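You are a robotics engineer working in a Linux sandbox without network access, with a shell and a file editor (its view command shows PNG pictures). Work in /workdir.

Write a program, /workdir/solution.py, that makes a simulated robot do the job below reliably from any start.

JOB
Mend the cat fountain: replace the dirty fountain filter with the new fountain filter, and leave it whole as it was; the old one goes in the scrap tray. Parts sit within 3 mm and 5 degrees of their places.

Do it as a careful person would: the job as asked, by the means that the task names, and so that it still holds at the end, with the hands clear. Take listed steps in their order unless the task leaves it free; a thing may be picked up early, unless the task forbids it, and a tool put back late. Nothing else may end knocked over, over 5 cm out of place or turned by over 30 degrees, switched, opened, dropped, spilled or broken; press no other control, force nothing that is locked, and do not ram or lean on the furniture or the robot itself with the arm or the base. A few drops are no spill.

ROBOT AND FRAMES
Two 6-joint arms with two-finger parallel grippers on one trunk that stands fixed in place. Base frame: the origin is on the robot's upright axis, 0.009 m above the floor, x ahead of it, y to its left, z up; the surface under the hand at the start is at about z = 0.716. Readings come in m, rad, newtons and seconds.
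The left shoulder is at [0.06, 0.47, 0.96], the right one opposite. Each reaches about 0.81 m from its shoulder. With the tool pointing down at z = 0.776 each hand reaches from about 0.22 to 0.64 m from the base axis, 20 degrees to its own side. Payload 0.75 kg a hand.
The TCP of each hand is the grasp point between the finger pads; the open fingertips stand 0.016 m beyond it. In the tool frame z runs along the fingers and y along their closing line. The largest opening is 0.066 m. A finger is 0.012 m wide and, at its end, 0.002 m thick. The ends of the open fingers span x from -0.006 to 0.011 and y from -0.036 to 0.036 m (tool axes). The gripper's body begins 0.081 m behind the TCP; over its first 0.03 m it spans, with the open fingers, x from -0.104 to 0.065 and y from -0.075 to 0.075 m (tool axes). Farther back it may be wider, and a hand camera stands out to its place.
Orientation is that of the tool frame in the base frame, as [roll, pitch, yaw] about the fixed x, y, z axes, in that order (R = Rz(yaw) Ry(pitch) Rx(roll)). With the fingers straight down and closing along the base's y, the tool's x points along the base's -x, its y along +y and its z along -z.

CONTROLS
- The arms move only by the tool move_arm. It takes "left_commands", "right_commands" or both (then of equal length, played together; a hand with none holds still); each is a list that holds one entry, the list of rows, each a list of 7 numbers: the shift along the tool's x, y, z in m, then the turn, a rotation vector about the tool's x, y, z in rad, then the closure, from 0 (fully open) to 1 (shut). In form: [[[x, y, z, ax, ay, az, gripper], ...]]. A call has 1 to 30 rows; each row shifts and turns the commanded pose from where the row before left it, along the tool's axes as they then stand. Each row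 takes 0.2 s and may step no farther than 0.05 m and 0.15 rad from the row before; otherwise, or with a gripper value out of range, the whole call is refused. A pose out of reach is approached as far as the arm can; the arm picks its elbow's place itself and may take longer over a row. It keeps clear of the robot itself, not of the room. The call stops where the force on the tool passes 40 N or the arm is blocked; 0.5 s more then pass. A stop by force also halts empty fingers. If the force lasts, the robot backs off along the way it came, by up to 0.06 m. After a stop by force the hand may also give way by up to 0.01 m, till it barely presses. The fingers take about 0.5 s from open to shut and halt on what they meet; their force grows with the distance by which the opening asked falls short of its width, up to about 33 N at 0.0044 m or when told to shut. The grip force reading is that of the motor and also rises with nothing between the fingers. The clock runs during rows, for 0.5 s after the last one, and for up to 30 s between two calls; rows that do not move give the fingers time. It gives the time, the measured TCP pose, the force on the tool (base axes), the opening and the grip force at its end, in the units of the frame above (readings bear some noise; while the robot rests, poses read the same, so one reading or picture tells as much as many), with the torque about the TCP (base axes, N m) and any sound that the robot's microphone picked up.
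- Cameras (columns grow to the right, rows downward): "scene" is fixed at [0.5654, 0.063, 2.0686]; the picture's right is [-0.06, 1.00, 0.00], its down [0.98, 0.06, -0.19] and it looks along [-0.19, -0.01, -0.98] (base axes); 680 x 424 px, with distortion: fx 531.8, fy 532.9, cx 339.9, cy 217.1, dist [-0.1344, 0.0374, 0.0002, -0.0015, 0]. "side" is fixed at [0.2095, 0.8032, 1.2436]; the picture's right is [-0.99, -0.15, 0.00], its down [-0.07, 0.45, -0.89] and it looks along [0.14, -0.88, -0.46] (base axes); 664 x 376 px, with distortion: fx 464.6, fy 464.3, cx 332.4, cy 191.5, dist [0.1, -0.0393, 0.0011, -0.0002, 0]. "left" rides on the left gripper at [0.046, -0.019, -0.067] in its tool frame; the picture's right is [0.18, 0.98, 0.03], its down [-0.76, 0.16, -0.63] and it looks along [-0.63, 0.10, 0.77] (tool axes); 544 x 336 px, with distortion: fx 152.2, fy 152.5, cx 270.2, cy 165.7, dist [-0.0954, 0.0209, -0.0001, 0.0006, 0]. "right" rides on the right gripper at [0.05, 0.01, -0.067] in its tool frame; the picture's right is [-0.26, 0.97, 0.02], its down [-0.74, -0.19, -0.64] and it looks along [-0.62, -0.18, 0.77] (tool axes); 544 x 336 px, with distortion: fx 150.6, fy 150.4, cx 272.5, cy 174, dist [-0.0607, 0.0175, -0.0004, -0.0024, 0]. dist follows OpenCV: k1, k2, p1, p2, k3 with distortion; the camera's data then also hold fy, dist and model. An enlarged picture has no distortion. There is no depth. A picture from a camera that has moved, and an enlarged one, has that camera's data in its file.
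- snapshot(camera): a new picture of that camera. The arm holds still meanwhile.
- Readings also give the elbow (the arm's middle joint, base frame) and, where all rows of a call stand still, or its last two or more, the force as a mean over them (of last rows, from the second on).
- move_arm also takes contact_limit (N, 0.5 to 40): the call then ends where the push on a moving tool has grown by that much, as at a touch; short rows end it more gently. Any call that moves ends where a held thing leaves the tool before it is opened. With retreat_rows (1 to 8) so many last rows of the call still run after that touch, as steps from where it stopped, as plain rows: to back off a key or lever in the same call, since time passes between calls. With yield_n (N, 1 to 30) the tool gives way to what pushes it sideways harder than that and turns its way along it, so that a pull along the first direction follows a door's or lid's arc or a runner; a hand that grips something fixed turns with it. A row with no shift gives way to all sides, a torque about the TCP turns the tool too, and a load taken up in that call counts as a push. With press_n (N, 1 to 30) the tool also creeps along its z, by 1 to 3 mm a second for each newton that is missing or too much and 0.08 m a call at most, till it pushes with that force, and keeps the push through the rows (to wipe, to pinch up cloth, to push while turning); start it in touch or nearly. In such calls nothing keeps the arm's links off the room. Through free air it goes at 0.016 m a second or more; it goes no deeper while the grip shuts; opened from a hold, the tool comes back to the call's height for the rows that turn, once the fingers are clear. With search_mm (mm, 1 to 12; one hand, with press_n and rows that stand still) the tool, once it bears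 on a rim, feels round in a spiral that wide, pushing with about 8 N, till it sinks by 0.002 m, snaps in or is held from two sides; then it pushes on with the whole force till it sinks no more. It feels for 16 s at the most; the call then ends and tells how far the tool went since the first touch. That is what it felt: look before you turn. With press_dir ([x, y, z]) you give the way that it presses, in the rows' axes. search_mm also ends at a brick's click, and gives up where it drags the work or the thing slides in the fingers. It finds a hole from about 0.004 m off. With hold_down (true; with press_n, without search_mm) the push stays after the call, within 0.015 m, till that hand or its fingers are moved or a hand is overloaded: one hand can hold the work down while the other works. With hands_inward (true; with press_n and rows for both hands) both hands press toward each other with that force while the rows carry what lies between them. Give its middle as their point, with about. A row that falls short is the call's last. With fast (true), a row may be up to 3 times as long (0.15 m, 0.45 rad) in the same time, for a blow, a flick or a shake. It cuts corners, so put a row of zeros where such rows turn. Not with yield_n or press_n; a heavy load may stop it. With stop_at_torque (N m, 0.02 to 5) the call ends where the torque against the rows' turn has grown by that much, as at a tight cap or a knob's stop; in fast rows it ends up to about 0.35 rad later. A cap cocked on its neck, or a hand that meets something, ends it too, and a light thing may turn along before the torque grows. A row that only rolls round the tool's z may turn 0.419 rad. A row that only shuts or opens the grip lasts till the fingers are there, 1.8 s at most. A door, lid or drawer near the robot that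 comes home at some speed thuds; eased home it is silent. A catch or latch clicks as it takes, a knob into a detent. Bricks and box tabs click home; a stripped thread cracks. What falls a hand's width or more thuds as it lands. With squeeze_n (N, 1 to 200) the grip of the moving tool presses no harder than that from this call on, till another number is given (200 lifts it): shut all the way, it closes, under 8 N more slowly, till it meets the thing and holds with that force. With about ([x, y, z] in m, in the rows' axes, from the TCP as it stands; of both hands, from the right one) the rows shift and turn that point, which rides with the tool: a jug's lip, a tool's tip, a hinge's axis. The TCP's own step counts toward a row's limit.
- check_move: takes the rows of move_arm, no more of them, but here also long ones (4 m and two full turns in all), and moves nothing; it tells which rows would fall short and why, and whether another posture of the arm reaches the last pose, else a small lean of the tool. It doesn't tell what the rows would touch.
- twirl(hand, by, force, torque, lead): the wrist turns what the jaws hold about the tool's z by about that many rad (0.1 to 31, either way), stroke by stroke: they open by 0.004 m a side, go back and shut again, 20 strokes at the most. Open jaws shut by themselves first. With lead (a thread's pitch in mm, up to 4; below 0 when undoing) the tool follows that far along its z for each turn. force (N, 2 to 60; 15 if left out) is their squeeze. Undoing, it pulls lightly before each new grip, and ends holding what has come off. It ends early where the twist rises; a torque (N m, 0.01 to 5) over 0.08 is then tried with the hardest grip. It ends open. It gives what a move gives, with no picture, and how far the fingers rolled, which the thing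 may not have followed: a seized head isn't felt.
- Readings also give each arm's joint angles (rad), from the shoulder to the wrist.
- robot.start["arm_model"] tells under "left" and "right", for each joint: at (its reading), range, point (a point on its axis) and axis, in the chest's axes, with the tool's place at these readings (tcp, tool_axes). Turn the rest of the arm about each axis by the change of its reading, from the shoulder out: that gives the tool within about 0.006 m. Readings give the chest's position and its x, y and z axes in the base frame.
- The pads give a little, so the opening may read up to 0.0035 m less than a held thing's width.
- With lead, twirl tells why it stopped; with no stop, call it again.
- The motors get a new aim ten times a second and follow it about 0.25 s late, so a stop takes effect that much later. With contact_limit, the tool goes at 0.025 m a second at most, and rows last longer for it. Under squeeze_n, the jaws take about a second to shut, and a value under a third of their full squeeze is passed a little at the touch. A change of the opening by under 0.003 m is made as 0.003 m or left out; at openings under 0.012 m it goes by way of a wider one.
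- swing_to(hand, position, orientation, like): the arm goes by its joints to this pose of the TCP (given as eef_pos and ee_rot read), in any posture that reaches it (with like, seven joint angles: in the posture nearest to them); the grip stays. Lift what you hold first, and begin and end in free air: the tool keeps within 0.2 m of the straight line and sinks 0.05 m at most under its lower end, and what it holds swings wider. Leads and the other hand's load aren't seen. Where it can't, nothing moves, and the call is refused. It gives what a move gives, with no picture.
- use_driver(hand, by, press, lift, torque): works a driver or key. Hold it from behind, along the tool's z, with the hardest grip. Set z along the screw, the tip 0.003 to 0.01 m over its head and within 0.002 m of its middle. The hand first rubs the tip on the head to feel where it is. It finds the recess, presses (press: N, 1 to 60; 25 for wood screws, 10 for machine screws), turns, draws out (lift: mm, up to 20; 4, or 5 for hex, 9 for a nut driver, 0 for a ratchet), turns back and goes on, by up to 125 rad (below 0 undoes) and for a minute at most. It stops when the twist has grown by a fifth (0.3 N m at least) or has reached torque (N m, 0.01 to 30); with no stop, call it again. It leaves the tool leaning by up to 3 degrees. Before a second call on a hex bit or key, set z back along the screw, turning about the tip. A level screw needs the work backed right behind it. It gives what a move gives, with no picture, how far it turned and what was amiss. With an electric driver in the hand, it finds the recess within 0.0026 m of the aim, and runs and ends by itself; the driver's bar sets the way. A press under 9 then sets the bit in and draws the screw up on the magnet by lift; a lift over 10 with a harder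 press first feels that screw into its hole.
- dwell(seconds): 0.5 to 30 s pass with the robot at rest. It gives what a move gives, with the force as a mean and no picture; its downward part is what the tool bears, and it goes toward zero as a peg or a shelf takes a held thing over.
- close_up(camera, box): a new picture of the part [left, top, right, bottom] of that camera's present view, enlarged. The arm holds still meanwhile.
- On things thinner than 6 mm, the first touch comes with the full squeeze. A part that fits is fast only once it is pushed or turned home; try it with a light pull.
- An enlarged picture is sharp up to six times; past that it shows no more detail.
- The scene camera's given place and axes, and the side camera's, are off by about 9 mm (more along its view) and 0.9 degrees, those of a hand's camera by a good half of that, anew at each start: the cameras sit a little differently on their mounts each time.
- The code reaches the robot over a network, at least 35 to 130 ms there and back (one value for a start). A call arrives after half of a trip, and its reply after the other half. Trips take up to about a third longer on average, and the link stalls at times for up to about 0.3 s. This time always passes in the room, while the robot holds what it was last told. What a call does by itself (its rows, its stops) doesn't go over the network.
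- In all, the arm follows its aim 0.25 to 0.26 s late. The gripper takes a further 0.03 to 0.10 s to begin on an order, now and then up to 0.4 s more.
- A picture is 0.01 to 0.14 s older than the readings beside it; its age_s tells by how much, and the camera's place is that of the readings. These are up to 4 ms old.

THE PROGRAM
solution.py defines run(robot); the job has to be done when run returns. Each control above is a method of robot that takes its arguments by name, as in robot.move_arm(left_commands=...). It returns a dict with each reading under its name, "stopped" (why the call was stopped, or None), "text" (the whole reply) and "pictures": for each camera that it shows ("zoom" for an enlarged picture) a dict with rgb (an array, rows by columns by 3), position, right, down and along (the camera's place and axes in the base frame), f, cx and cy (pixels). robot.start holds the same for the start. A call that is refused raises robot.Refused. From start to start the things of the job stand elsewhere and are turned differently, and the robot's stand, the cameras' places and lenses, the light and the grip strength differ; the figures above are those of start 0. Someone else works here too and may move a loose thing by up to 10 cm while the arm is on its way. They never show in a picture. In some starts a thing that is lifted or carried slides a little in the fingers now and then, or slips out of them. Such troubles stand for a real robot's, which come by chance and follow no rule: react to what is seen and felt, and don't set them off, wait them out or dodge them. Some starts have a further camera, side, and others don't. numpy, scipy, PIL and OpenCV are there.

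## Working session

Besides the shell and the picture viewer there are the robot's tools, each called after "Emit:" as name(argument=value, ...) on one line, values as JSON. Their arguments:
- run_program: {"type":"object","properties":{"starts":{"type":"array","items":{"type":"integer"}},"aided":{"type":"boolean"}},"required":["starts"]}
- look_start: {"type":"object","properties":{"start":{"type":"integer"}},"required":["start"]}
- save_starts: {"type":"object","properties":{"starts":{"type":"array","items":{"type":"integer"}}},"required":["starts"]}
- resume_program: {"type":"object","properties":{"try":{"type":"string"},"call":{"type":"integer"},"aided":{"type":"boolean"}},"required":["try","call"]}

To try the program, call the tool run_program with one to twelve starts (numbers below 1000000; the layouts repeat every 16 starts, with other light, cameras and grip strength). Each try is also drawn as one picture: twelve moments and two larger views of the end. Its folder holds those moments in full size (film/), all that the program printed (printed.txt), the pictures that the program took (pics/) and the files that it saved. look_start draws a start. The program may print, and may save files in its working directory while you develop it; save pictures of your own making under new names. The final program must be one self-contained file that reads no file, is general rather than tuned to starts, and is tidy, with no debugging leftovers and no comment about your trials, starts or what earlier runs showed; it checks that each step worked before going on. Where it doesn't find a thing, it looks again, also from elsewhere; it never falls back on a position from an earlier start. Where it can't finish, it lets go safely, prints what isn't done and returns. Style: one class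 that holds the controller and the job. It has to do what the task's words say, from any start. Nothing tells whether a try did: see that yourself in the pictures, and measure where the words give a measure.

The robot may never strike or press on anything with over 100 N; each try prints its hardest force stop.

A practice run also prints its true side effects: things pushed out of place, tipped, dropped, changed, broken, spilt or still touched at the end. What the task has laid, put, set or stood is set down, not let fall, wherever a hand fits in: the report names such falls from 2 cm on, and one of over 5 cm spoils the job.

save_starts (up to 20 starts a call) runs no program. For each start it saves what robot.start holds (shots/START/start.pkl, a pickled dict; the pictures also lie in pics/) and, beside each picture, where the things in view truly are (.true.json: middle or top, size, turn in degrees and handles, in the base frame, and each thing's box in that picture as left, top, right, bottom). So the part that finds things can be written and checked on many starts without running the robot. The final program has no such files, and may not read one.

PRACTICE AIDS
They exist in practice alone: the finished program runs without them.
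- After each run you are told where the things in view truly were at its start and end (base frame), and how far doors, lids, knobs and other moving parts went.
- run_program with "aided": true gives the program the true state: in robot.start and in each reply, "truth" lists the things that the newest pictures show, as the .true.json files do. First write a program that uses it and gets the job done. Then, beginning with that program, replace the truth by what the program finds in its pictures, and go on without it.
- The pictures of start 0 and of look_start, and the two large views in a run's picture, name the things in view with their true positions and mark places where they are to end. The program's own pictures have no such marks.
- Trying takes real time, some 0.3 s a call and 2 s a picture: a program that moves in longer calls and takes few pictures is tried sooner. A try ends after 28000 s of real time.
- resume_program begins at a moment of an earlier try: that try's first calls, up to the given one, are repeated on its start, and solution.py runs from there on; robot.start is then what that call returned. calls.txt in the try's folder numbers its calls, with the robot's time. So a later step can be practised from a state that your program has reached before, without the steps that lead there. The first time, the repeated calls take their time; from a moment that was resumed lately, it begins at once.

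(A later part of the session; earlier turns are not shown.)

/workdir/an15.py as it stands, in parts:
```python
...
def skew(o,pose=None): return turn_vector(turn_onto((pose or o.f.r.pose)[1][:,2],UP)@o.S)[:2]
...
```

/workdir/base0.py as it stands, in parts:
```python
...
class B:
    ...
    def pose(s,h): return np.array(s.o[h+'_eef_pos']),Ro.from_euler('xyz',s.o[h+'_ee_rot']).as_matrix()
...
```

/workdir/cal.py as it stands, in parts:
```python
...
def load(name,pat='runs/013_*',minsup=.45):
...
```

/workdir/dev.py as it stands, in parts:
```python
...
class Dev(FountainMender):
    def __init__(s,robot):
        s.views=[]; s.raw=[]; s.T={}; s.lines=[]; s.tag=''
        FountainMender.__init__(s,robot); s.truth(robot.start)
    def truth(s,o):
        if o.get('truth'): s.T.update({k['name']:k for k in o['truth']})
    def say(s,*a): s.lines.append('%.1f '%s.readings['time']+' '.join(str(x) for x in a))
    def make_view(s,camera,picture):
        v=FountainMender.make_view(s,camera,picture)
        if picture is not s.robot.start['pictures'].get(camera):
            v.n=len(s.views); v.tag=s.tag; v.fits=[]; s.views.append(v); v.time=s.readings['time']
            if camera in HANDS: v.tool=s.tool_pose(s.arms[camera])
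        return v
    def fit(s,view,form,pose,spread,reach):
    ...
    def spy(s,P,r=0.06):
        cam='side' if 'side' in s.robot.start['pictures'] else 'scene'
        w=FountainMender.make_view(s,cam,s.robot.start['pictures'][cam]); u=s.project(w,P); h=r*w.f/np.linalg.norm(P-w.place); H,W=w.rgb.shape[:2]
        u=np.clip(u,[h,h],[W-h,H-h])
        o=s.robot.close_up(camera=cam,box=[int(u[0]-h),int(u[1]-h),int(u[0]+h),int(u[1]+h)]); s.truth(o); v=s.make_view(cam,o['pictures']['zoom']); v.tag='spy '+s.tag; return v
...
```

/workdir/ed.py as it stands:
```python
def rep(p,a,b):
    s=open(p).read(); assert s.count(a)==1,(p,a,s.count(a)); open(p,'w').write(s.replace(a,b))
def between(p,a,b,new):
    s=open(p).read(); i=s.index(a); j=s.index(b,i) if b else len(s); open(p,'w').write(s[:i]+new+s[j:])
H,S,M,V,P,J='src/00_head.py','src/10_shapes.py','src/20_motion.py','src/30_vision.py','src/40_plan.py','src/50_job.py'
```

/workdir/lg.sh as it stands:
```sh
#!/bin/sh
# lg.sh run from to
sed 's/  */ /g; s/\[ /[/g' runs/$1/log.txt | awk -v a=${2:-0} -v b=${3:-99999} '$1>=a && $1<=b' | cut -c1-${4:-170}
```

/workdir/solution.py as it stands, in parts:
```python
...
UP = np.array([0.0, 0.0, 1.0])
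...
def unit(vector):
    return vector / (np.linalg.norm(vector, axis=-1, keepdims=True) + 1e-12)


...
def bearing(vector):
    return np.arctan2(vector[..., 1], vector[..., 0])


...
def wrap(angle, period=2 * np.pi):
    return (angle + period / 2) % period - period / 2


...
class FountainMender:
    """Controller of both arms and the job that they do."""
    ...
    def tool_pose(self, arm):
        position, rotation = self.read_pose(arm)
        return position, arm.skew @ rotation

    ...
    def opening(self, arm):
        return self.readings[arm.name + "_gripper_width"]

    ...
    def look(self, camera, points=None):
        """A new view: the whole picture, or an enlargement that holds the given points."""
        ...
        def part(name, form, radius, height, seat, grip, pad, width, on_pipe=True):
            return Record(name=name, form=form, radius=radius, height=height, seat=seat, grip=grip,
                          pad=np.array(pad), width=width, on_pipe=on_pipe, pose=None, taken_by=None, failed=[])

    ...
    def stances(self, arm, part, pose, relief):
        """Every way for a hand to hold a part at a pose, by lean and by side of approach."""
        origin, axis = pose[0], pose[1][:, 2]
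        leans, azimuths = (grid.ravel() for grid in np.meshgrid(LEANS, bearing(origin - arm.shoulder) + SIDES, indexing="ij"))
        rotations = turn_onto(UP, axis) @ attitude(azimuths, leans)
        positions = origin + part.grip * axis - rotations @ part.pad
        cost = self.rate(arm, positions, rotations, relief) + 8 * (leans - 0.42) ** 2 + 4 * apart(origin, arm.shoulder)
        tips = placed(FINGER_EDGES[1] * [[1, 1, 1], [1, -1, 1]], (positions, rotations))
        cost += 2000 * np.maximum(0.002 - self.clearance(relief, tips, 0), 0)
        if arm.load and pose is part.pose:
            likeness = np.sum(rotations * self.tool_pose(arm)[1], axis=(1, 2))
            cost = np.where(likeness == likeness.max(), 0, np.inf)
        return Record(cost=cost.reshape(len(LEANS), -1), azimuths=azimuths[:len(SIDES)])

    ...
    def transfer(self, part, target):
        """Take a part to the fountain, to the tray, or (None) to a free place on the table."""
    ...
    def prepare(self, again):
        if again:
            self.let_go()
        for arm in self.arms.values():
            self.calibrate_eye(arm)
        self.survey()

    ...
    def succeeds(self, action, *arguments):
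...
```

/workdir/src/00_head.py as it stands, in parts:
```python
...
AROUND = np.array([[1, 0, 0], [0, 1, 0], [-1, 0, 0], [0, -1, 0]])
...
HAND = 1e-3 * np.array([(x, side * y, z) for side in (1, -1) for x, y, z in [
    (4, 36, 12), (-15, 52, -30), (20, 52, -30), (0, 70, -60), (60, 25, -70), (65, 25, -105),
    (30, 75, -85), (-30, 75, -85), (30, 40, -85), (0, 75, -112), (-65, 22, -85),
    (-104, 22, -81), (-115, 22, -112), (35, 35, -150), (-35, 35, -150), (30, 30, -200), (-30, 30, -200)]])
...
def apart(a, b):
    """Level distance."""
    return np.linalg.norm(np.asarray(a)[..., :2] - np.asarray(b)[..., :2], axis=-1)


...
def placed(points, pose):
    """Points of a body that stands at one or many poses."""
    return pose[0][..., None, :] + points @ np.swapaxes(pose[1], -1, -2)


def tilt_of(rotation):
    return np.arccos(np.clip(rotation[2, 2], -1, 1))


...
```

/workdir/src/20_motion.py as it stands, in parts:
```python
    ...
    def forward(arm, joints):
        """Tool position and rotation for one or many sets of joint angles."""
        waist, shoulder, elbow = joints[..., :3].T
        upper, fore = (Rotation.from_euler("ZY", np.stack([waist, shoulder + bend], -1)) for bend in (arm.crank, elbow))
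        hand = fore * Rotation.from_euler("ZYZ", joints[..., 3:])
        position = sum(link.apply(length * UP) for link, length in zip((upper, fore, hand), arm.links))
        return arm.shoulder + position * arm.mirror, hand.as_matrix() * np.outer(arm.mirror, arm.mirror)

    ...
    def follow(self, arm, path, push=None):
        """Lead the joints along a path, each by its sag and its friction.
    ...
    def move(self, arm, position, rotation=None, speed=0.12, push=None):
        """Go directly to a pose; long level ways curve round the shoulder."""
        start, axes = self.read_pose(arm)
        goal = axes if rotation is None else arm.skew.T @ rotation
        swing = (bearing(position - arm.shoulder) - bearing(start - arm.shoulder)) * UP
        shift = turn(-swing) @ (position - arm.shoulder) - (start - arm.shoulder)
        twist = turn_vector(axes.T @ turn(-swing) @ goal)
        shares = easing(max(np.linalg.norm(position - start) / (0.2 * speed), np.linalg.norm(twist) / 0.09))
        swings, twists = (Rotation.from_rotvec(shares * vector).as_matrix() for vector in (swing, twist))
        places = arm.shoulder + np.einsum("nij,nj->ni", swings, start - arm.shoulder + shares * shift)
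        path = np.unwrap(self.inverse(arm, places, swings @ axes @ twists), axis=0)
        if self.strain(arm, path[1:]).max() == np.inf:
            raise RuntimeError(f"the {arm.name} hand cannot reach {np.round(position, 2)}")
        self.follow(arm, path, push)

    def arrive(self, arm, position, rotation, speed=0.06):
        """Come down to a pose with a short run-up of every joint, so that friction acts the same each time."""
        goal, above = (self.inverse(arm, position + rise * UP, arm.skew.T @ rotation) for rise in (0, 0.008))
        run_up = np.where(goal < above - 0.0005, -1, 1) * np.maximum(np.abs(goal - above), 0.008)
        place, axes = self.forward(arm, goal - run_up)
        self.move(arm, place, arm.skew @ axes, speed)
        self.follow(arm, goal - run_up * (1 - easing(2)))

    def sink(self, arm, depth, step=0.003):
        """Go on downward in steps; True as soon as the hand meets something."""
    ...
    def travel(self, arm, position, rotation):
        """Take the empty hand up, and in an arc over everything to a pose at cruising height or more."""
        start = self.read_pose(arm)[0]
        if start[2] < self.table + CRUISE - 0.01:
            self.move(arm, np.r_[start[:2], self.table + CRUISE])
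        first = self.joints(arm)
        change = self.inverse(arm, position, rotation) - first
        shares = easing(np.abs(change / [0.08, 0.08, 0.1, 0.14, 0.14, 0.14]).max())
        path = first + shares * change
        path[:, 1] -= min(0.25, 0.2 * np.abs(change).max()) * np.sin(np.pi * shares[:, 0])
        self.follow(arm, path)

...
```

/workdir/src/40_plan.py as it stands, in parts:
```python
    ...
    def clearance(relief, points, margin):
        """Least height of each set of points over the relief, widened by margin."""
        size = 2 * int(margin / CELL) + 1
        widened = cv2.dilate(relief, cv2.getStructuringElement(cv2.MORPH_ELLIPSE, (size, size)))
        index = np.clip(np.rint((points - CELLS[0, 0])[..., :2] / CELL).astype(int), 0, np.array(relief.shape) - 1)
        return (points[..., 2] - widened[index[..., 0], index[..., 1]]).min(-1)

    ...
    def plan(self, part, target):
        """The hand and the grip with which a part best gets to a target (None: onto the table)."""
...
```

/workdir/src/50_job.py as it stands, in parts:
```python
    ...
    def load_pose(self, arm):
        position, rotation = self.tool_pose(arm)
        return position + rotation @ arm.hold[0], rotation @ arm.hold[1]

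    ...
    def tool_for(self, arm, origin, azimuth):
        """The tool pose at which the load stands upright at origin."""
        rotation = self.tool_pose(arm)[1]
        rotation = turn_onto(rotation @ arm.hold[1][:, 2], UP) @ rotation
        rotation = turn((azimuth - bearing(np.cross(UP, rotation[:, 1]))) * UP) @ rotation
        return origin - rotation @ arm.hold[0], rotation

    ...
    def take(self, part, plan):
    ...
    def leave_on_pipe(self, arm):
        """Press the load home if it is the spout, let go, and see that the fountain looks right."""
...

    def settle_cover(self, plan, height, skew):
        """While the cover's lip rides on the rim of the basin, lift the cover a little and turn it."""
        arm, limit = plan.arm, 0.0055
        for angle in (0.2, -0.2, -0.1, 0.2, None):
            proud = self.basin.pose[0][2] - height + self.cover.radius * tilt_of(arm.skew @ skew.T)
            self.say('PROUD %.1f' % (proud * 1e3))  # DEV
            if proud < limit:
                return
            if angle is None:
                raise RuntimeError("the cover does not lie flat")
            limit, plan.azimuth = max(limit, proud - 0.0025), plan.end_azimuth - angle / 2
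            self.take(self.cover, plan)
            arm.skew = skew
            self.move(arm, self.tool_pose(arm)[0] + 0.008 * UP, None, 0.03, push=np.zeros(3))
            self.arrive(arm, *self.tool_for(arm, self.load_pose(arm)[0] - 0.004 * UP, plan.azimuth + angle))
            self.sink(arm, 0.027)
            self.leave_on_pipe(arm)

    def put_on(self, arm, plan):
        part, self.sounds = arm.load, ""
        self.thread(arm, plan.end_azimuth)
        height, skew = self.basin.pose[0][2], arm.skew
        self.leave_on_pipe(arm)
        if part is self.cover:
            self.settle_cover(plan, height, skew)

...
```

View /workdir/v/a.png

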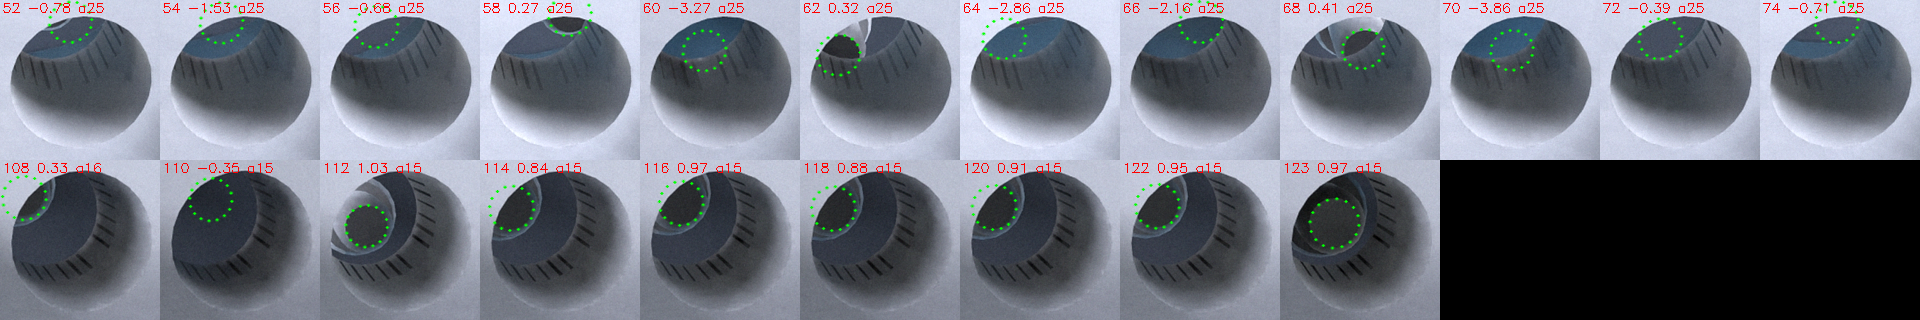

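```bash
cd /workdir && python3 - <<'EOF'
from ed import *
rep(P,'''        if arm.load and pose is part.pose:
''','''        squint = np.arccos(unit(rotations @ (arm.eye - part.pad)) @ axis)  # the camera has to see down the bore
        cost += 30 * np.maximum(squint - 0.17, 0) ** 2
        if arm.load and pose is part.pose:
''')
rep('dev.py',"        FountainMender.__init__(s,robot); s.truth(robot.start)\n",'''        FountainMender.__init__(s,robot); s.truth(robot.start)
        class Proxy:
            def __getattr__(p,k):
                f=getattr(robot,k)
                if k not in ('close_up','snapshot'): return f
                def g(**a):
                    o=f(**a); s.truth(o); return o
                return g
        s.robot=Proxy()
''')
EOF
python3 -c "
import json;print(json.load(open('shots/0/pics/000_scene.true.json')) if __import__('os').path.exists('shots/0/pics/000_scene.true.json') else __import__('glob').glob('shots/0/*/*'))" | cut -c1-900
cat > e14.py <<'EOF'
def main(s):
    def rel(tag):
        s.spy(s.basin.pose[0]+.08*UP,.1) if tag=='rel' else s.look('scene')
        c=[v for k,v in s.T.items() if 'cover' in k][0]; b=[v for k,v in s.T.items() if 'basin' in k][0]
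        k=[k for k in c if 'turn' in k or 'yaw' in k][0]; a=[a for a in s.arms.values() if s.opening(a)<.05]
        az=np.degrees(bearing(np.cross(UP,s.tool_pose(a[0])[1][:,1]))) if a else np.nan
        s.say('REL',tag,'c-b %.0f'%wrap(c[k]-b[k],360),'b %.0f'%b[k],'az-c %.1f'%((az-c[k])%90),'w %.1f'%(s.opening(a[0])*1e3 if a else 0),(np.array(c['centre'])-b['centre'])*1e3)
    s.prepare(False); s.transfer(s.spout,None)
    for name in ('take','carry','thread','release'):
        def mk(name,f):
            def g(*a):
                if name=='release': rel('pre')
                f(*a); rel(name[:3])
            return g
        setattr(s,name,mk(name,getattr(s,name)))
    for i in range(2):
        for t in (None,s.basin): any(s.succeeds(s.step,s.cover,t,k>0) for k in range(3))
EOF
cat src/*.py dev.py e14.py > solution.py
```

```text
{'time_s': 0.0, 'things': [{'name': 'cat fountain basin', 'centre': [0.408, 0.036, 0.77], 'size': [0.172, 0.172, 0.107], 'yaw': -103.0, 'tilt': 0, 'foot_top_z': [0.716, 0.823]}, {'name': 'new fountain filter', 'centre': [0.35, 0.242, 0.73], 'size': [0.086, 0.086, 0.027], 'yaw': 140.0, 'tilt': 0, 'foot_top_z': [0.716, 0.743], 'box': [404, 228, 434, 261]}, {'name': 'fountain cover', 'centre': [0.408, 0.036, 0.798], 'size': [0.176, 0.176, 0.026], 'yaw': -103.0, 'tilt': 0, 'foot_top_z': [0.785, 0.811], 'box': [299, 222, 372, 294]}, {'name': 'flower spout', 'centre': [0.408, 0.036, 0.828], 'size': [0.055, 0.055, 0.032], 'yaw': -103.0, 'tilt': 0, 'foot_top_z': [0.812, 0.844], 'box': [323, 244, 347, 268]}, {'name': 'scrap', 'top': [0.475, -0.134, 0.72], 'size': [0.124, 0.124], 'yaw': -85.0}, {'name': 'scrap tray', 'centre': [0.475, -0.134, 0.731], 'size': [0.13, 0.13, 0.03], 'yaw': -85.0, 'tilt
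```

Emit:
run_program(starts=[10,12,7,0], aided=true)

```text
start 10: the program ran to its end; ended at 380 s after 354 calls; force stops 0; side effects: none; picture: runs/023_start10/film.png
truly, at the start (base frame, m): cat fountain basin middle [0.366, -0.008, 0.782], turned -96.0 degrees; new fountain filter middle [0.474, 0.215, 0.742], turned 104.0 degrees; fountain cover middle [0.366, -0.008, 0.811], turned -96.0 degrees; flower spout middle [0.366, -0.008, 0.84], turned -96.0 degrees; scrap top [0.508, -0.2, 0.733], turned -85.0 degrees; scrap tray middle [0.508, -0.2, 0.744], turned -85.0 degrees
truly, at the end (base frame, m): cat fountain basin middle [0.366, -0.007, 0.782], turned -95.0 degrees; new fountain filter middle [0.474, 0.215, 0.742], turned 104.0 degrees; fountain cover middle [0.367, -0.007, 0.811], turned -90.0 degrees; flower spout middle [0.33, -0.212, 0.745], turned -99.0 degrees; scrap top [0.508, -0.2, 0.733], turned -85.0 degrees; scrap tray middle [0.508, -0.2, 0.744], turned -85.0 degrees; leaflet middle [0.702, 0.06, 0.824], turned -111.0 degrees

start 12: the program ran to its end; ended at 373 s after 349 calls; force stops 1, the hardest at 40 N; side effects: none; picture: runs/023_start12/film.png
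truly, at the start (base frame, m): cat fountain basin middle [0.327, 0.027, 0.778], turned -32.0 degrees; new fountain filter middle [0.471, 0.17, 0.738], turned -75.0 degrees; fountain cover middle [0.327, 0.027, 0.807], turned -32.0 degrees; flower spout middle [0.327, 0.027, 0.836], turned -32.0 degrees; scrap top [0.574, 0.0, 0.728], turned -37.0 degrees; leaflet middle [0.654, 0.248, 0.82], turned -35.0 degrees; scrap tray middle [0.574, 0.0, 0.739], turned -37.0 degrees
truly, at the end (base frame, m): cat fountain basin middle [0.32, 0.036, 0.778], turned -34.0 degrees; new fountain filter middle [0.46, 0.144, 0.738], turned -97.0 degrees; fountain cover middle [0.32, 0.036, 0.807], turned -15.0 degrees; flower spout middle [0.269, 0.2, 0.74], turned -24.0 degrees; dirty fountain filter middle [0.32, 0.036, 0.778], turned -34.0 degrees; scrap top [0.574, 0.0, 0.728], turned -37.0 degrees; scrap tray middle [0.574, 0.0, 0.739], turned -37.0 degrees; leaflet middle [0.674, 0.153, 0.82], turned -7.0 degrees
Mishap: stopped in row 7 (left hand): the force on the tool passed its limit at 40 N (the readings are from after the stop); the commanded pose is now the measured one.

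start 7: the program ran to its end; ended at 304 s after 256 calls; force stops 0; side effects: none; picture: runs/023_start7/film.png
truly, at the start (base frame, m): cat fountain basin middle [0.365, -0.112, 0.772], turned -85.0 degrees; new fountain filter middle [0.429, 0.06, 0.732], turned -154.0 degrees; fountain cover middle [0.365, -0.112, 0.801], turned -85.0 degrees; flower spout middle [0.365, -0.112, 0.831], turned -85.0 degrees; scrap top [0.365, -0.321, 0.723], turned -111.0 degrees; scrap tray middle [0.365, -0.321, 0.734], turned -111.0 degrees; leaflet middle [0.676, -0.084, 0.815], turned -81.0 degrees; nose cone middle [0.578, 0.285, 0.728], turned -155.0 degrees
truly, at the end (base frame, m): cat fountain basin middle [0.365, -0.111, 0.772], turned -85.0 degrees; new fountain filter middle [0.429, 0.06, 0.732], turned -154.0 degrees; fountain cover middle [0.365, -0.111, 0.801], turned -89.0 degrees; flower spout middle [0.534, -0.241, 0.735], turned -109.0 degrees; scrap top [0.365, -0.321, 0.723], turned -111.0 degrees; scrap tray middle [0.365, -0.321, 0.734], turned -111.0 degrees; leaflet middle [0.676, -0.084, 0.815], turned -81.0 degrees

start 0: the program ran to its end; ended at 368 s after 318 calls; force stops 0; side effects: none; picture: runs/023_start0/film.png
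truly, at the start (base frame, m): cat fountain basin middle [0.408, 0.036, 0.77], turned -103.0 degrees; new fountain filter middle [0.35, 0.242, 0.73], turned 140.0 degrees; fountain cover middle [0.408, 0.036, 0.798], turned -103.0 degrees; flower spout middle [0.408, 0.036, 0.828], turned -103.0 degrees; scrap top [0.475, -0.134, 0.72], turned -85.0 degrees; scrap tray middle [0.475, -0.134, 0.731], turned -85.0 degrees; leaflet middle [0.645, 0.035, 0.812], turned -95.0 degrees
truly, at the end (base frame, m): cat fountain basin middle [0.412, 0.035, 0.77], turned -105.0 degrees; new fountain filter middle [0.35, 0.242, 0.73], turned 140.0 degrees; fountain cover middle [0.413, 0.035, 0.798], turned -104.0 degrees; flower spout middle [0.491, 0.196, 0.732], turned -84.0 degrees; dirty fountain filter middle [0.413, 0.035, 0.77], turned -106.0 degrees; scrap top [0.475, -0.134, 0.72], turned -85.0 degrees; scrap tray middle [0.475, -0.134, 0.731], turned -85.0 degrees; leaflet middle [0.645, 0.035, 0.812], turned -95.0 degrees
Mishap: the cover slipped out of the fingers.
```

```bash
cd /workdir && for r in 10 12 7 0; do echo "== $r"; ./lg.sh 023_start$r | grep -E "REL|PROUD|PLAN cover|MISHAP" | cut -d' ' -f2- | sed 's/REL //; s/\. / /g;s/\.\]/]/;s/az-c nan w 0.0//' | cut -c1-56 | tr '\n' ';'; echo; done
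```

```text
== 10
PLAN cover left cost 5.5 [24 -107.5 -90.2] [345 365 733.;tak c-b 0 b -95 az-c 77.4 w 39.3 [-1 0 29];car c-b 21 b -95 az-c 73.5 w 38.4 [-23 373 94];pre c-b 21 b -95 az-c 73.4 w 38.4 [-27 372 -40];rel c-b 20 b -95  [-20 371 -40];PLAN cover left cost 4.0 [24 -90.1 -107.1] [369.1 -6.6 8;tak c-b 21 b -95 az-c 73.8 w 38.4 [-20 370 -40];car c-b 5 b -95 az-c 73.0 w 38.4 [-1 1 90];thr c-b 4 b -95 az-c 73.8 w 38.4 [-1 0 35];pre c-b 4 b -95 az-c 73.8 w 38.4 [-1 0 35];rel c-b 4 b -95  [-1 0 32];PROUD 8.7;tak c-b 0 b -95 az-c 71.8 w 38.4 [0 0 31];pre c-b 12 b -95 az-c 71.9 w 38.4 [0 0 34];rel c-b 11 b -95  [0 0 34];PROUD 12.6;tak c-b 11 b -95 az-c 72.3 w 38.4 [0 0 34];pre c-b 0 b -95 az-c 71.9 w 38.4 [-1 1 29];rel c-b 0 b -95  [-1 1 29];PROUD 2.5;PLAN cover left cost 5.4 [24 -107.1 -90.2] [345 365 733.;tak c-b 5 b -95 az-c 72.9 w 38.1 [0 0 29];car c-b 21 b -95 az-c 73.6 w 38.1 [-18 377 96];pre c-b 20 b -95 az-c 74.1 w 38.4 [-26 372 -40];rel c-b 20 b -95  [-17 371 -40];PLAN cover left cost 4.0 [24 -90 -106.3] [368.4 -4.8 802;tak c-b 20 b -95 az-c 74.7 w 38.4 [-16 371 -40];car c-b 6 b -95 az-c 73.2 w 38.4 [1 2 90];thr c-b 5 b -95 az-c 73.0 w 38.4 [1 0 29];pre c-b 5 b -95 az-c 73.0 w 38.4 [1 0 29];rel c-b 5 b -95  [1 0 29];PROUD 2.7;
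== 12
PLAN cover left cost 5.3 [32 -128.9 -91.8] [360 350 728.;tak c-b 0 b -33 az-c 84.2 w 40.9 [0 0 29];car c-b 37 b -33 az-c 83.9 w 40.9 [32 323 96];pre c-b 37 b -33 az-c 83.7 w 40.9 [27 320 -41];rel c-b 37 b -33 az-c 64.8 w 49.9 [31 319 -41];PLAN cover left cost 4.1 [32 -92.2 -128.7] [328.8 24.7 7;tak c-b 37 b -33 az-c 83.8 w 40.9 [30 319 -41];car c-b 4 b -33 az-c 80.4 w 40.3 [-1 1 92];thr c-b 5 b -33 az-c 79.2 w 40.3 [-1 1 34];pre c-b 5 b -33 az-c 79.2 w 40.3 [-1 1 34];rel c-b 5 b -33 az-c 6.8 w 49.9 [0 0 32];PROUD 8.5;tak c-b 5 b -33 az-c 73.2 w 38.6 [0 0 32];pre c-b 18 b -33 az-c 72.5 w 38.3 [0 0 33];rel c-b 18 b -33 az-c 83.8 w 49.9 [0 0 29];PROUD 2.6;PLAN cover left cost 5.3 [32 -128.9 -91.8] [360 350 728.;tak c-b 18 b -33 az-c 65.9 w 39.4 [0 0 29];MISHAP stopped in row 7 (left hand): the force on the to;PLAN cover left cost 4.5 [32 -129.2 -111.8] [360 350 728;car c-b 34 b -34 az-c 68.3 w 38.6 [37 315 93];pre c-b 32 b -34 az-c 69.5 w 38.6 [36 311 -41];rel c-b 32 b -34  [42 307 -41];PLAN cover left cost 5.7 [32 -112.6 -73.5] [430 580 728.;tak c-b 32 b -34 az-c 69.2 w 38.6 [42 307 -41];car c-b 72 b -34 az-c 68.4 w 38.6 [107 541 92];pre c-b 71 b -34 az-c 69.4 w 38.3 [105 536 -41];rel c-b 71 b -34  [106 536 -41];PLAN cover left cost 4.3 [32 -73.8 -129.5] [319.2 34.6 7;tak c-b 71 b -34 az-c 69.1 w 38.3 [108 537 -41];car c-b 15 b -34 az-c 69.7 w 38.3 [0 0 90];thr c-b 15 b -34 az-c 69.7 w 38.3 [-1 -1 35];pre c-b 15 b -34 az-c 69.7 w 38.3 [-1 -1 35];rel c-b 15 b -34  [0 0 33];PROUD 10.6;tak c-b 15 b -34 az-c 63.8 w 39.7 [0 0 33];pre c-b 25 b -34 az-c 65.0 w 39.7 [0 0 32];rel c-b 19 b -34  [0 0 29];PROUD 2.4;
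== 7
PLAN cover left cost 6.9 [32 -42.5 16.7] [395 250 718.3];tak c-b 0 b -85 az-c 43.3 w 41.5 [1 0 29];car c-b 59 b -85 az-c 42.7 w 41.5 [37 373 91];pre c-b 58 b -85 az-c 43.2 w 41.5 [43 372 -39];rel c-b 58 b -85  [44 373 -40];PLAN cover left cost 5.9 [32 16.8 -41.1] [354.1 -123.2 7;tak c-b 58 b -85 az-c 43.8 w 41.3 [43 373 -40];car c-b -2 b -85 az-c 45.6 w 41.3 [-2 0 83];thr c-b -2 b -85 az-c 45.6 w 41.3 [-1 0 29];pre c-b -2 b -85 az-c 45.6 w 41.3 [-1 0 29];rel c-b -2 b -85  [0 1 29];PROUD 2.2;PLAN cover left cost 7.2 [32 -83.5 -83.3] [395 250 718.3;tak c-b -2 b -85 az-c 3.3 w 41.3 [0 0 29];car c-b -2 b -85 az-c 3.2 w 41.3 [35 359 91];pre c-b -1 b -85 az-c 3.5 w 41.5 [49 354 -40];rel c-b -1 b -85  [51 354 -40];PLAN cover left cost 5.7 [32 -82.9 -84.1] [358.4 -117.6 ;tak c-b -2 b -85 az-c 4.0 w 41.3 [51 354 -40];car c-b -3 b -85 az-c 4.1 w 41.3 [-2 1 87];thr c-b -4 b -85 az-c 5.1 w 41.3 [-1 -1 35];pre c-b -4 b -85 az-c 5.1 w 41.3 [-1 -1 35];rel c-b -4 b -85  [0 0 29];PROUD 3.3;
== 0
PLAN cover left cost 5.6 [24 -111.1 -67.2] [415 425 713.;tak c-b 0 b -105 az-c 84.1 w 41.4 [0 0 28];car c-b 42 b -105 az-c 85.6 w 41.4 [6 391 86];pre c-b 43 b -105 az-c 85.0 w 41.4 [4 391 -41];rel c-b 43 b -105  [4 391 -41];PLAN cover left cost 4.1 [24 -67.5 -111.5] [410.3 38.4 7;tak c-b 42 b -105 az-c 84.9 w 41.4 [5 392 -41];MISHAP the cover slipped out of the fingers;PLAN cover left cost 5.0 [24 -47.1 -91 ] [412.9 36.9 782;tak c-b 42 b -105 az-c 15.9 w 38.2 [5 389 -41];car c-b -2 b -105 az-c 16.3 w 38.2 [2 -1 88];thr c-b -2 b -105 az-c 15.7 w 38.2 [0 -1 30];pre c-b -2 b -105 az-c 15.7 w 38.2 [0 -1 30];rel c-b -2 b -105  [0 -1 28];PROUD 3.4;PLAN cover left cost 7.1 [24 -111 -25] [410 715 713.8];tak c-b -2 b -105 az-c 85.9 w 41.4 [-1 -1 28];car c-b 84 b -105 az-c 85.8 w 41.4 [-3 683 90];pre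 c-b 84 b -105 az-c 85.7 w 41.4 [-4 684 -41];rel c-b 84 b -105  [-1 691 -41];PLAN cover left cost 4.3 [24 -24.9 -110.7] [410.5 37.6 7;tak c-b 84 b -105 az-c 86.1 w 41.3 [-1 691 -41];car c-b -9 b -105 az-c 3.1 w 40.9 [2 -1 87];thr c-b -9 b -105 az-c 2.9 w 40.9 [1 0 34];pre c-b -9 b -105 az-c 2.9 w 40.9 [1 0 34];rel c-b -9 b -105  [0 0 33];PROUD 12.9;tak c-b -9 b -105 az-c 87.9 w 41.3 [0 0 33];pre c-b 1 b -105 az-c 88.8 w 41.3 [1 0 28];rel c-b 1 b -105  [1 0 28];PROUD 2.7;
```

```bash
cd /workdir && ./lg.sh 023_start12 | grep -B8 -A12 MISHAP | sed 's/stops so.*//' | cut -c1-130
```

```text
213.4 travel l err [-1.8 -0.4 1.3] q [0.8 0.6 1.4 0.6 1.2 1.5] 
213.4 see 70 COVERED 0.95/0.85 COVERED 0.95/0.85 COVERED 0.95/0.85 d [-0.6 -0.3 0.1] skew [-0.6 -1.8]
215.4 mv l by [1.3 0.1 -52.5] err [-0.6 1.1 -0.4] 0.1 F [1.4 -1.5 5.9] w 66.1 
215.4 see 71 COVERED 0.98/0.82 COVERED 0.98/0.81 COVERED 0.98/0.82 d [0.5 0.1 -0.2] skew [-0.7 -1.7]
217.1 mv l by [1. -0.9 -29.9] err [-0.9 -0.1 -1.2] 0.2 F [2.7 -0.6 5.9] w 66.1 
217.1 see 72 COVERED 1.00/0.71 COVERED 1.00/0.71 d [-0.2 0.1 -0.2] skew [-0.7 -1.7]
218.9 jaws l w 39.4 32.8 moved [0. -0.1 -0.4] F [-11.7 11.9 4. ] 
218.9 REL tak c-b 18 b -33 az-c 65.9 w 39.4 [0. 0. 29.]
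221.0 MISHAP stopped in row 7 (left hand): the force on the tool passed its limit at 40 N (the readings are from after the stop); 
222.2 jaws r w 66.1 0.2 moved [0. 0.2 0. ] F [-2.4 2.1 -4.8] 
223.0 PLAN cover left cost 4.5 [32. -129.2 -111.8] [360. 350. 728.8]
225.1 mv l by [0. 0. 62.3] err [-1.1 0.9 -8.1] 1.1 F [-1. -0.8 -11.5] w 38.6 
225.1 load 74 0.98/0.68 grip-pad [-0.8 -0.2 -1.7] turn [0.6 0.5 0.4]
226.2 mv l by [1.1 -0.9 9.1] err [-0.7 0.3 0.6] 0.3 F [15.8 -16.9 -5. ] w 38.6 
226.2 load 75 0.97/0.68 grip-pad [-0.8 -0.2 -1.6] turn [0. 0. 0.]
229.9 mv l by [36.7 318. -8.2] err [-1.1 1.7 -0.6] 0.3 F [15.4 -1.9 -6.5] w 38.6 
229.9 load 76 0.94/0.68 grip-pad [-0.8 -0.3 -1.7] turn [-0. -0. -0.]
229.9 REL car c-b 34 b -34 az-c 68.3 w 38.6 [37. 315. 93.]
232.2 mv l by [1.1 -1.6 -82.4] err [-0.9 -1.4 0.6] 0.3 F [3. 0.9 4.4] w 38.6 
232.2 load 78 0.96/0.68 grip-pad [-0.9 -0.3 -1.6] turn [0. 0. 0.]
233.4 mv l by [5. 3.6 -5.5] err [0.7 -0.2 0.5] 0.3 F [-11.3 -1.3 4.9] w 38.6 
```

View /workdir/runs/023_start12/film.png

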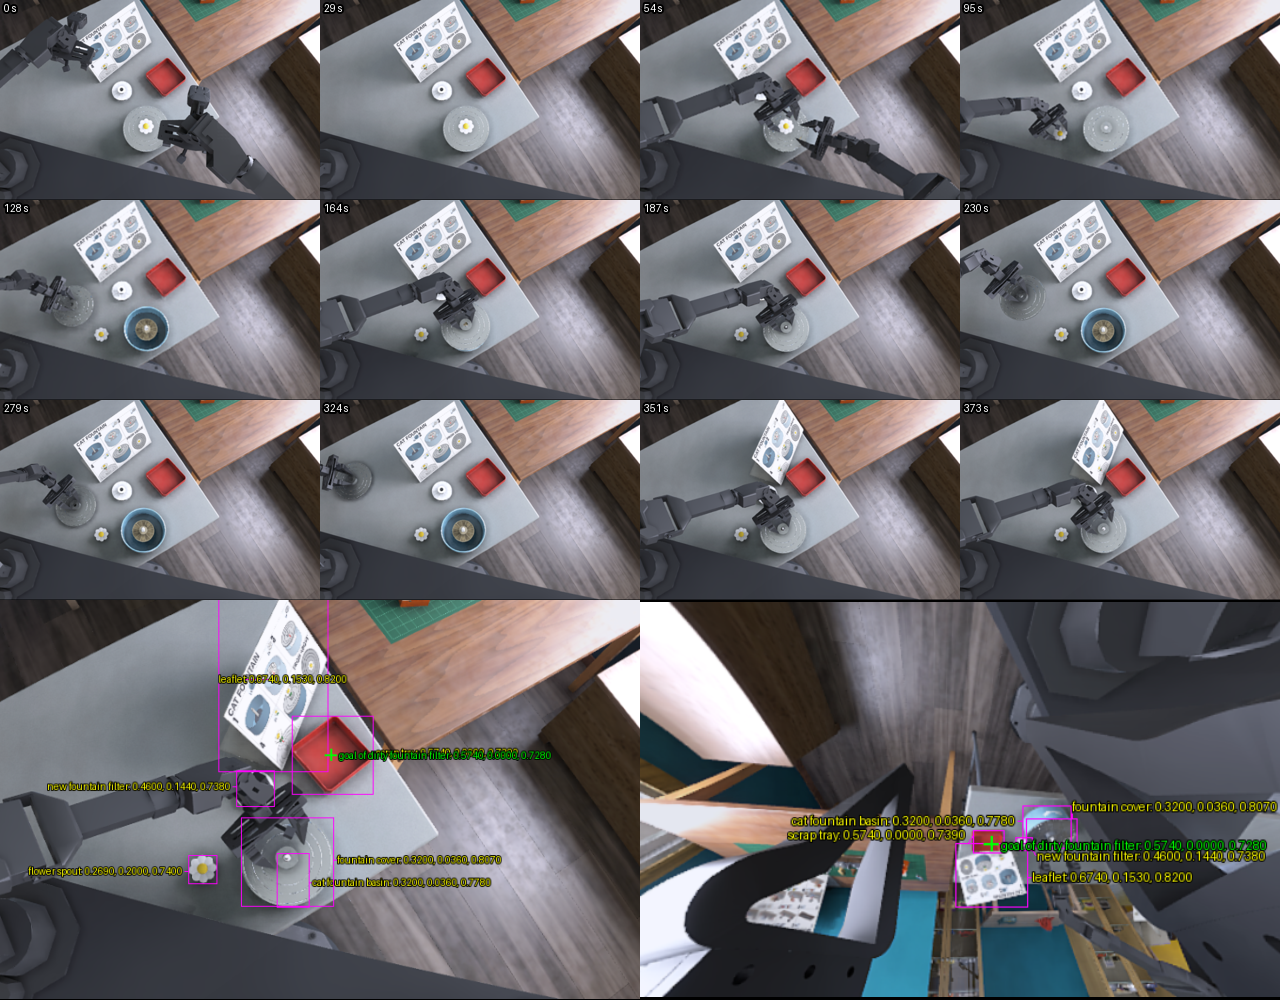

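```bash
cd /workdir && python3 - <<'EOF'
from ed import *
rep(M,"        self.follow(arm, path, push)\n",'''        self.follow(arm, self.arched(arm, path) if apart(position, start) > 0.06 else path, push)

    def arched(self, arm, path):
        """Raise the middle of a path until the hand and its load pass over the clutter."""
        poses = self.forward(arm, path)
        points = placed(np.vstack([HAND, placed(arm.load.radius * AROUND, arm.hold)]) if arm.load else HAND, poses)
        lack = 0.025 - self.clearance(self.table + self.clutter, points, 0.07).min()
        from_ends = np.minimum(apart(points, points[0]).max(1), apart(points, points[-1]).max(1))
        rises = np.clip(lack, 0, 1.5 * from_ends)
        return path - np.outer(rises / apart(poses[0], arm.shoulder), np.eye(6)[1])
''')
rep(M,'''np.sin(np.pi * shares[:, 0])
        self.follow(arm, path)''','''np.sin(np.pi * shares[:, 0])
        self.follow(arm, self.arched(arm, path))''')
between(J,"    def settle_cover","    def put_on",'''    def settle_cover(self, plan, height, skew):
        """While the cover's lip rides on the rim of the basin, lift the cover a little and turn it."""
        arm, limit, plan.azimuth = plan.arm, 0.006, plan.end_azimuth
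        for angle in (0.09, -0.09, -0.18, 0.18, 0.0, None):
            proud = self.basin.pose[0][2] - height + self.cover.radius * tilt_of(arm.skew @ skew.T)
            self.say('PROUD %.1f' % (proud * 1e3))  # DEV
            if proud < limit:
                return
            if angle is None:
                raise RuntimeError("the cover does not lie flat")
            self.take(self.cover, plan)
            arm.skew, limit, plan.azimuth = skew, max(limit, proud - 0.0075), plan.end_azimuth + angle
            self.move(arm, self.tool_pose(arm)[0] + 0.008 * UP, None, 0.03, push=np.zeros(3))
            self.arrive(arm, *self.tool_for(arm, self.load_pose(arm)[0] - 0.004 * UP, plan.azimuth))
            self.sink(arm, 0.027)
            self.leave_on_pipe(arm)

''')
EOF
for r in runs/020_start{0,4,5,14,15} runs/022_*; do r=${r#runs/}; echo -n "$r: "; ./lg.sh $r | awk '/PLAN/{n=($3=="flower")} n&&/PLAN/{printf "| %s %s ",$5,$8} n&&/ load /{s=$0; sub(/.*turn/,"",s); gsub(/[][]/,"",s); split(s,a," "); printf "%.1f ",sqrt(a[1]^2+a[2]^2+a[3]^2)} n&&/HEIGHT/{printf "H%s,%s,%s ",$3,$4,$5}'; echo; done
```

```text
020_start0: | left [24. | left [24. 4.7 0.2 0.1 | left [24. 0.5 0.3 0.1 0.4 0.1 0.1 0.2 0.1 H[-0.2,-1.1,1. 
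020_start4: | left [24. | right [24. 1.6 0.0 0.0 | right [24. 0.5 0.1 0.6 0.0 0.1 0.2 0.2 0.2 H[1.6,4.,10.5] 1.5 0.1 H[0.6,1.4,0.5] 
020_start5: | left [24. | left [24. 0.9 0.1 0.0 | left [32. 0.4 0.2 0.7 0.3 H[1.,-0.8,1. 
020_start14: | right [24. | right [24. 6.0 0.6 0.1 | right [24. 0.2 0.1 0.5 0.1 0.1 H[-0.2,0.9,0.2] 
020_start15: | left [24. | left [24. 1.3 0.5 0.1 | left [24. 0.1 0.6 0.4 0.5 0.2 H[0.5,-0.4,0.7] 
022_start10: | left [24. | right [24. 3.6 0.5 0.2 | right [24. 0.8 0.3 0.2 0.1 0.1 0.2 0.1 0.1 0.1 0.1 H[-0.4,1.3,11.2] 0.7 0.2 0.1 0.2 0.1 H[-1.,1.9,10.8] 2.3 0.3 0.1 H[1.3,-1.2,10.2] 0.1 0.1 0.2 H[1.1,0.6,1. 
022_start11: | right [24. | right [24. 2.1 0.2 0.3 | right [24. 0.3 0.0 0.5 0.2 0.3 0.2 0.3 H[0.,1.3,0.4] 
022_start12: | left [24. | left [24. 1.0 0.5 0.2 | left [24. 4.1 0.1 0.0 0.1 0.3 H[0.1,0.2,10.5] 0.2 0.4 H[-0.8,-2.1,11. 0.9 0.2 0.4 0.1 0.2 0.1 H[0.3,0.1,9.2] 0.3 0.2 0.2 0.2 H[0.5,1.2,0.7] 
022_start14: | right [24. | right [24. 7.7 1.4 0.2 | right [24. 0.2 0.2 0.2 0.2 0.2 H[0.5,0.2,9.6] 0.2 H[1.,1.4,10.8] 0.8 0.2 0.1 H[0.5,-0.2,0.7] 
022_start28: | right [24. | right [24. 0.6 0.5 0.1 | right [24. 0.8 0.6 0.2 0.2 0.1 0.2 0.1 0.2 H[-0.2,1.1,0.6] 
022_start3: | left [32. | left [24. 9.8 0.6 0.0 0.1 | left [24. 0.3 0.2 0.1 0.4 0.2 0.2 H[-0.1,-0.6,8.9] 0.1 H[0.4,-0.3,0.9] 
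022_start7: | right [24. | right [24. 1.9 0.2 0.1 | right [24. 0.4 0.3 0.3 0.1 0.2 0.3 H[0.9,1.1,0.2] 
022_start9: | left [24. | right [24. 0.3 0.2 0.1 | right [24. 0.2 0.1 0.4 0.4 0.2 H[-0.1,1.1,0.7] 
```

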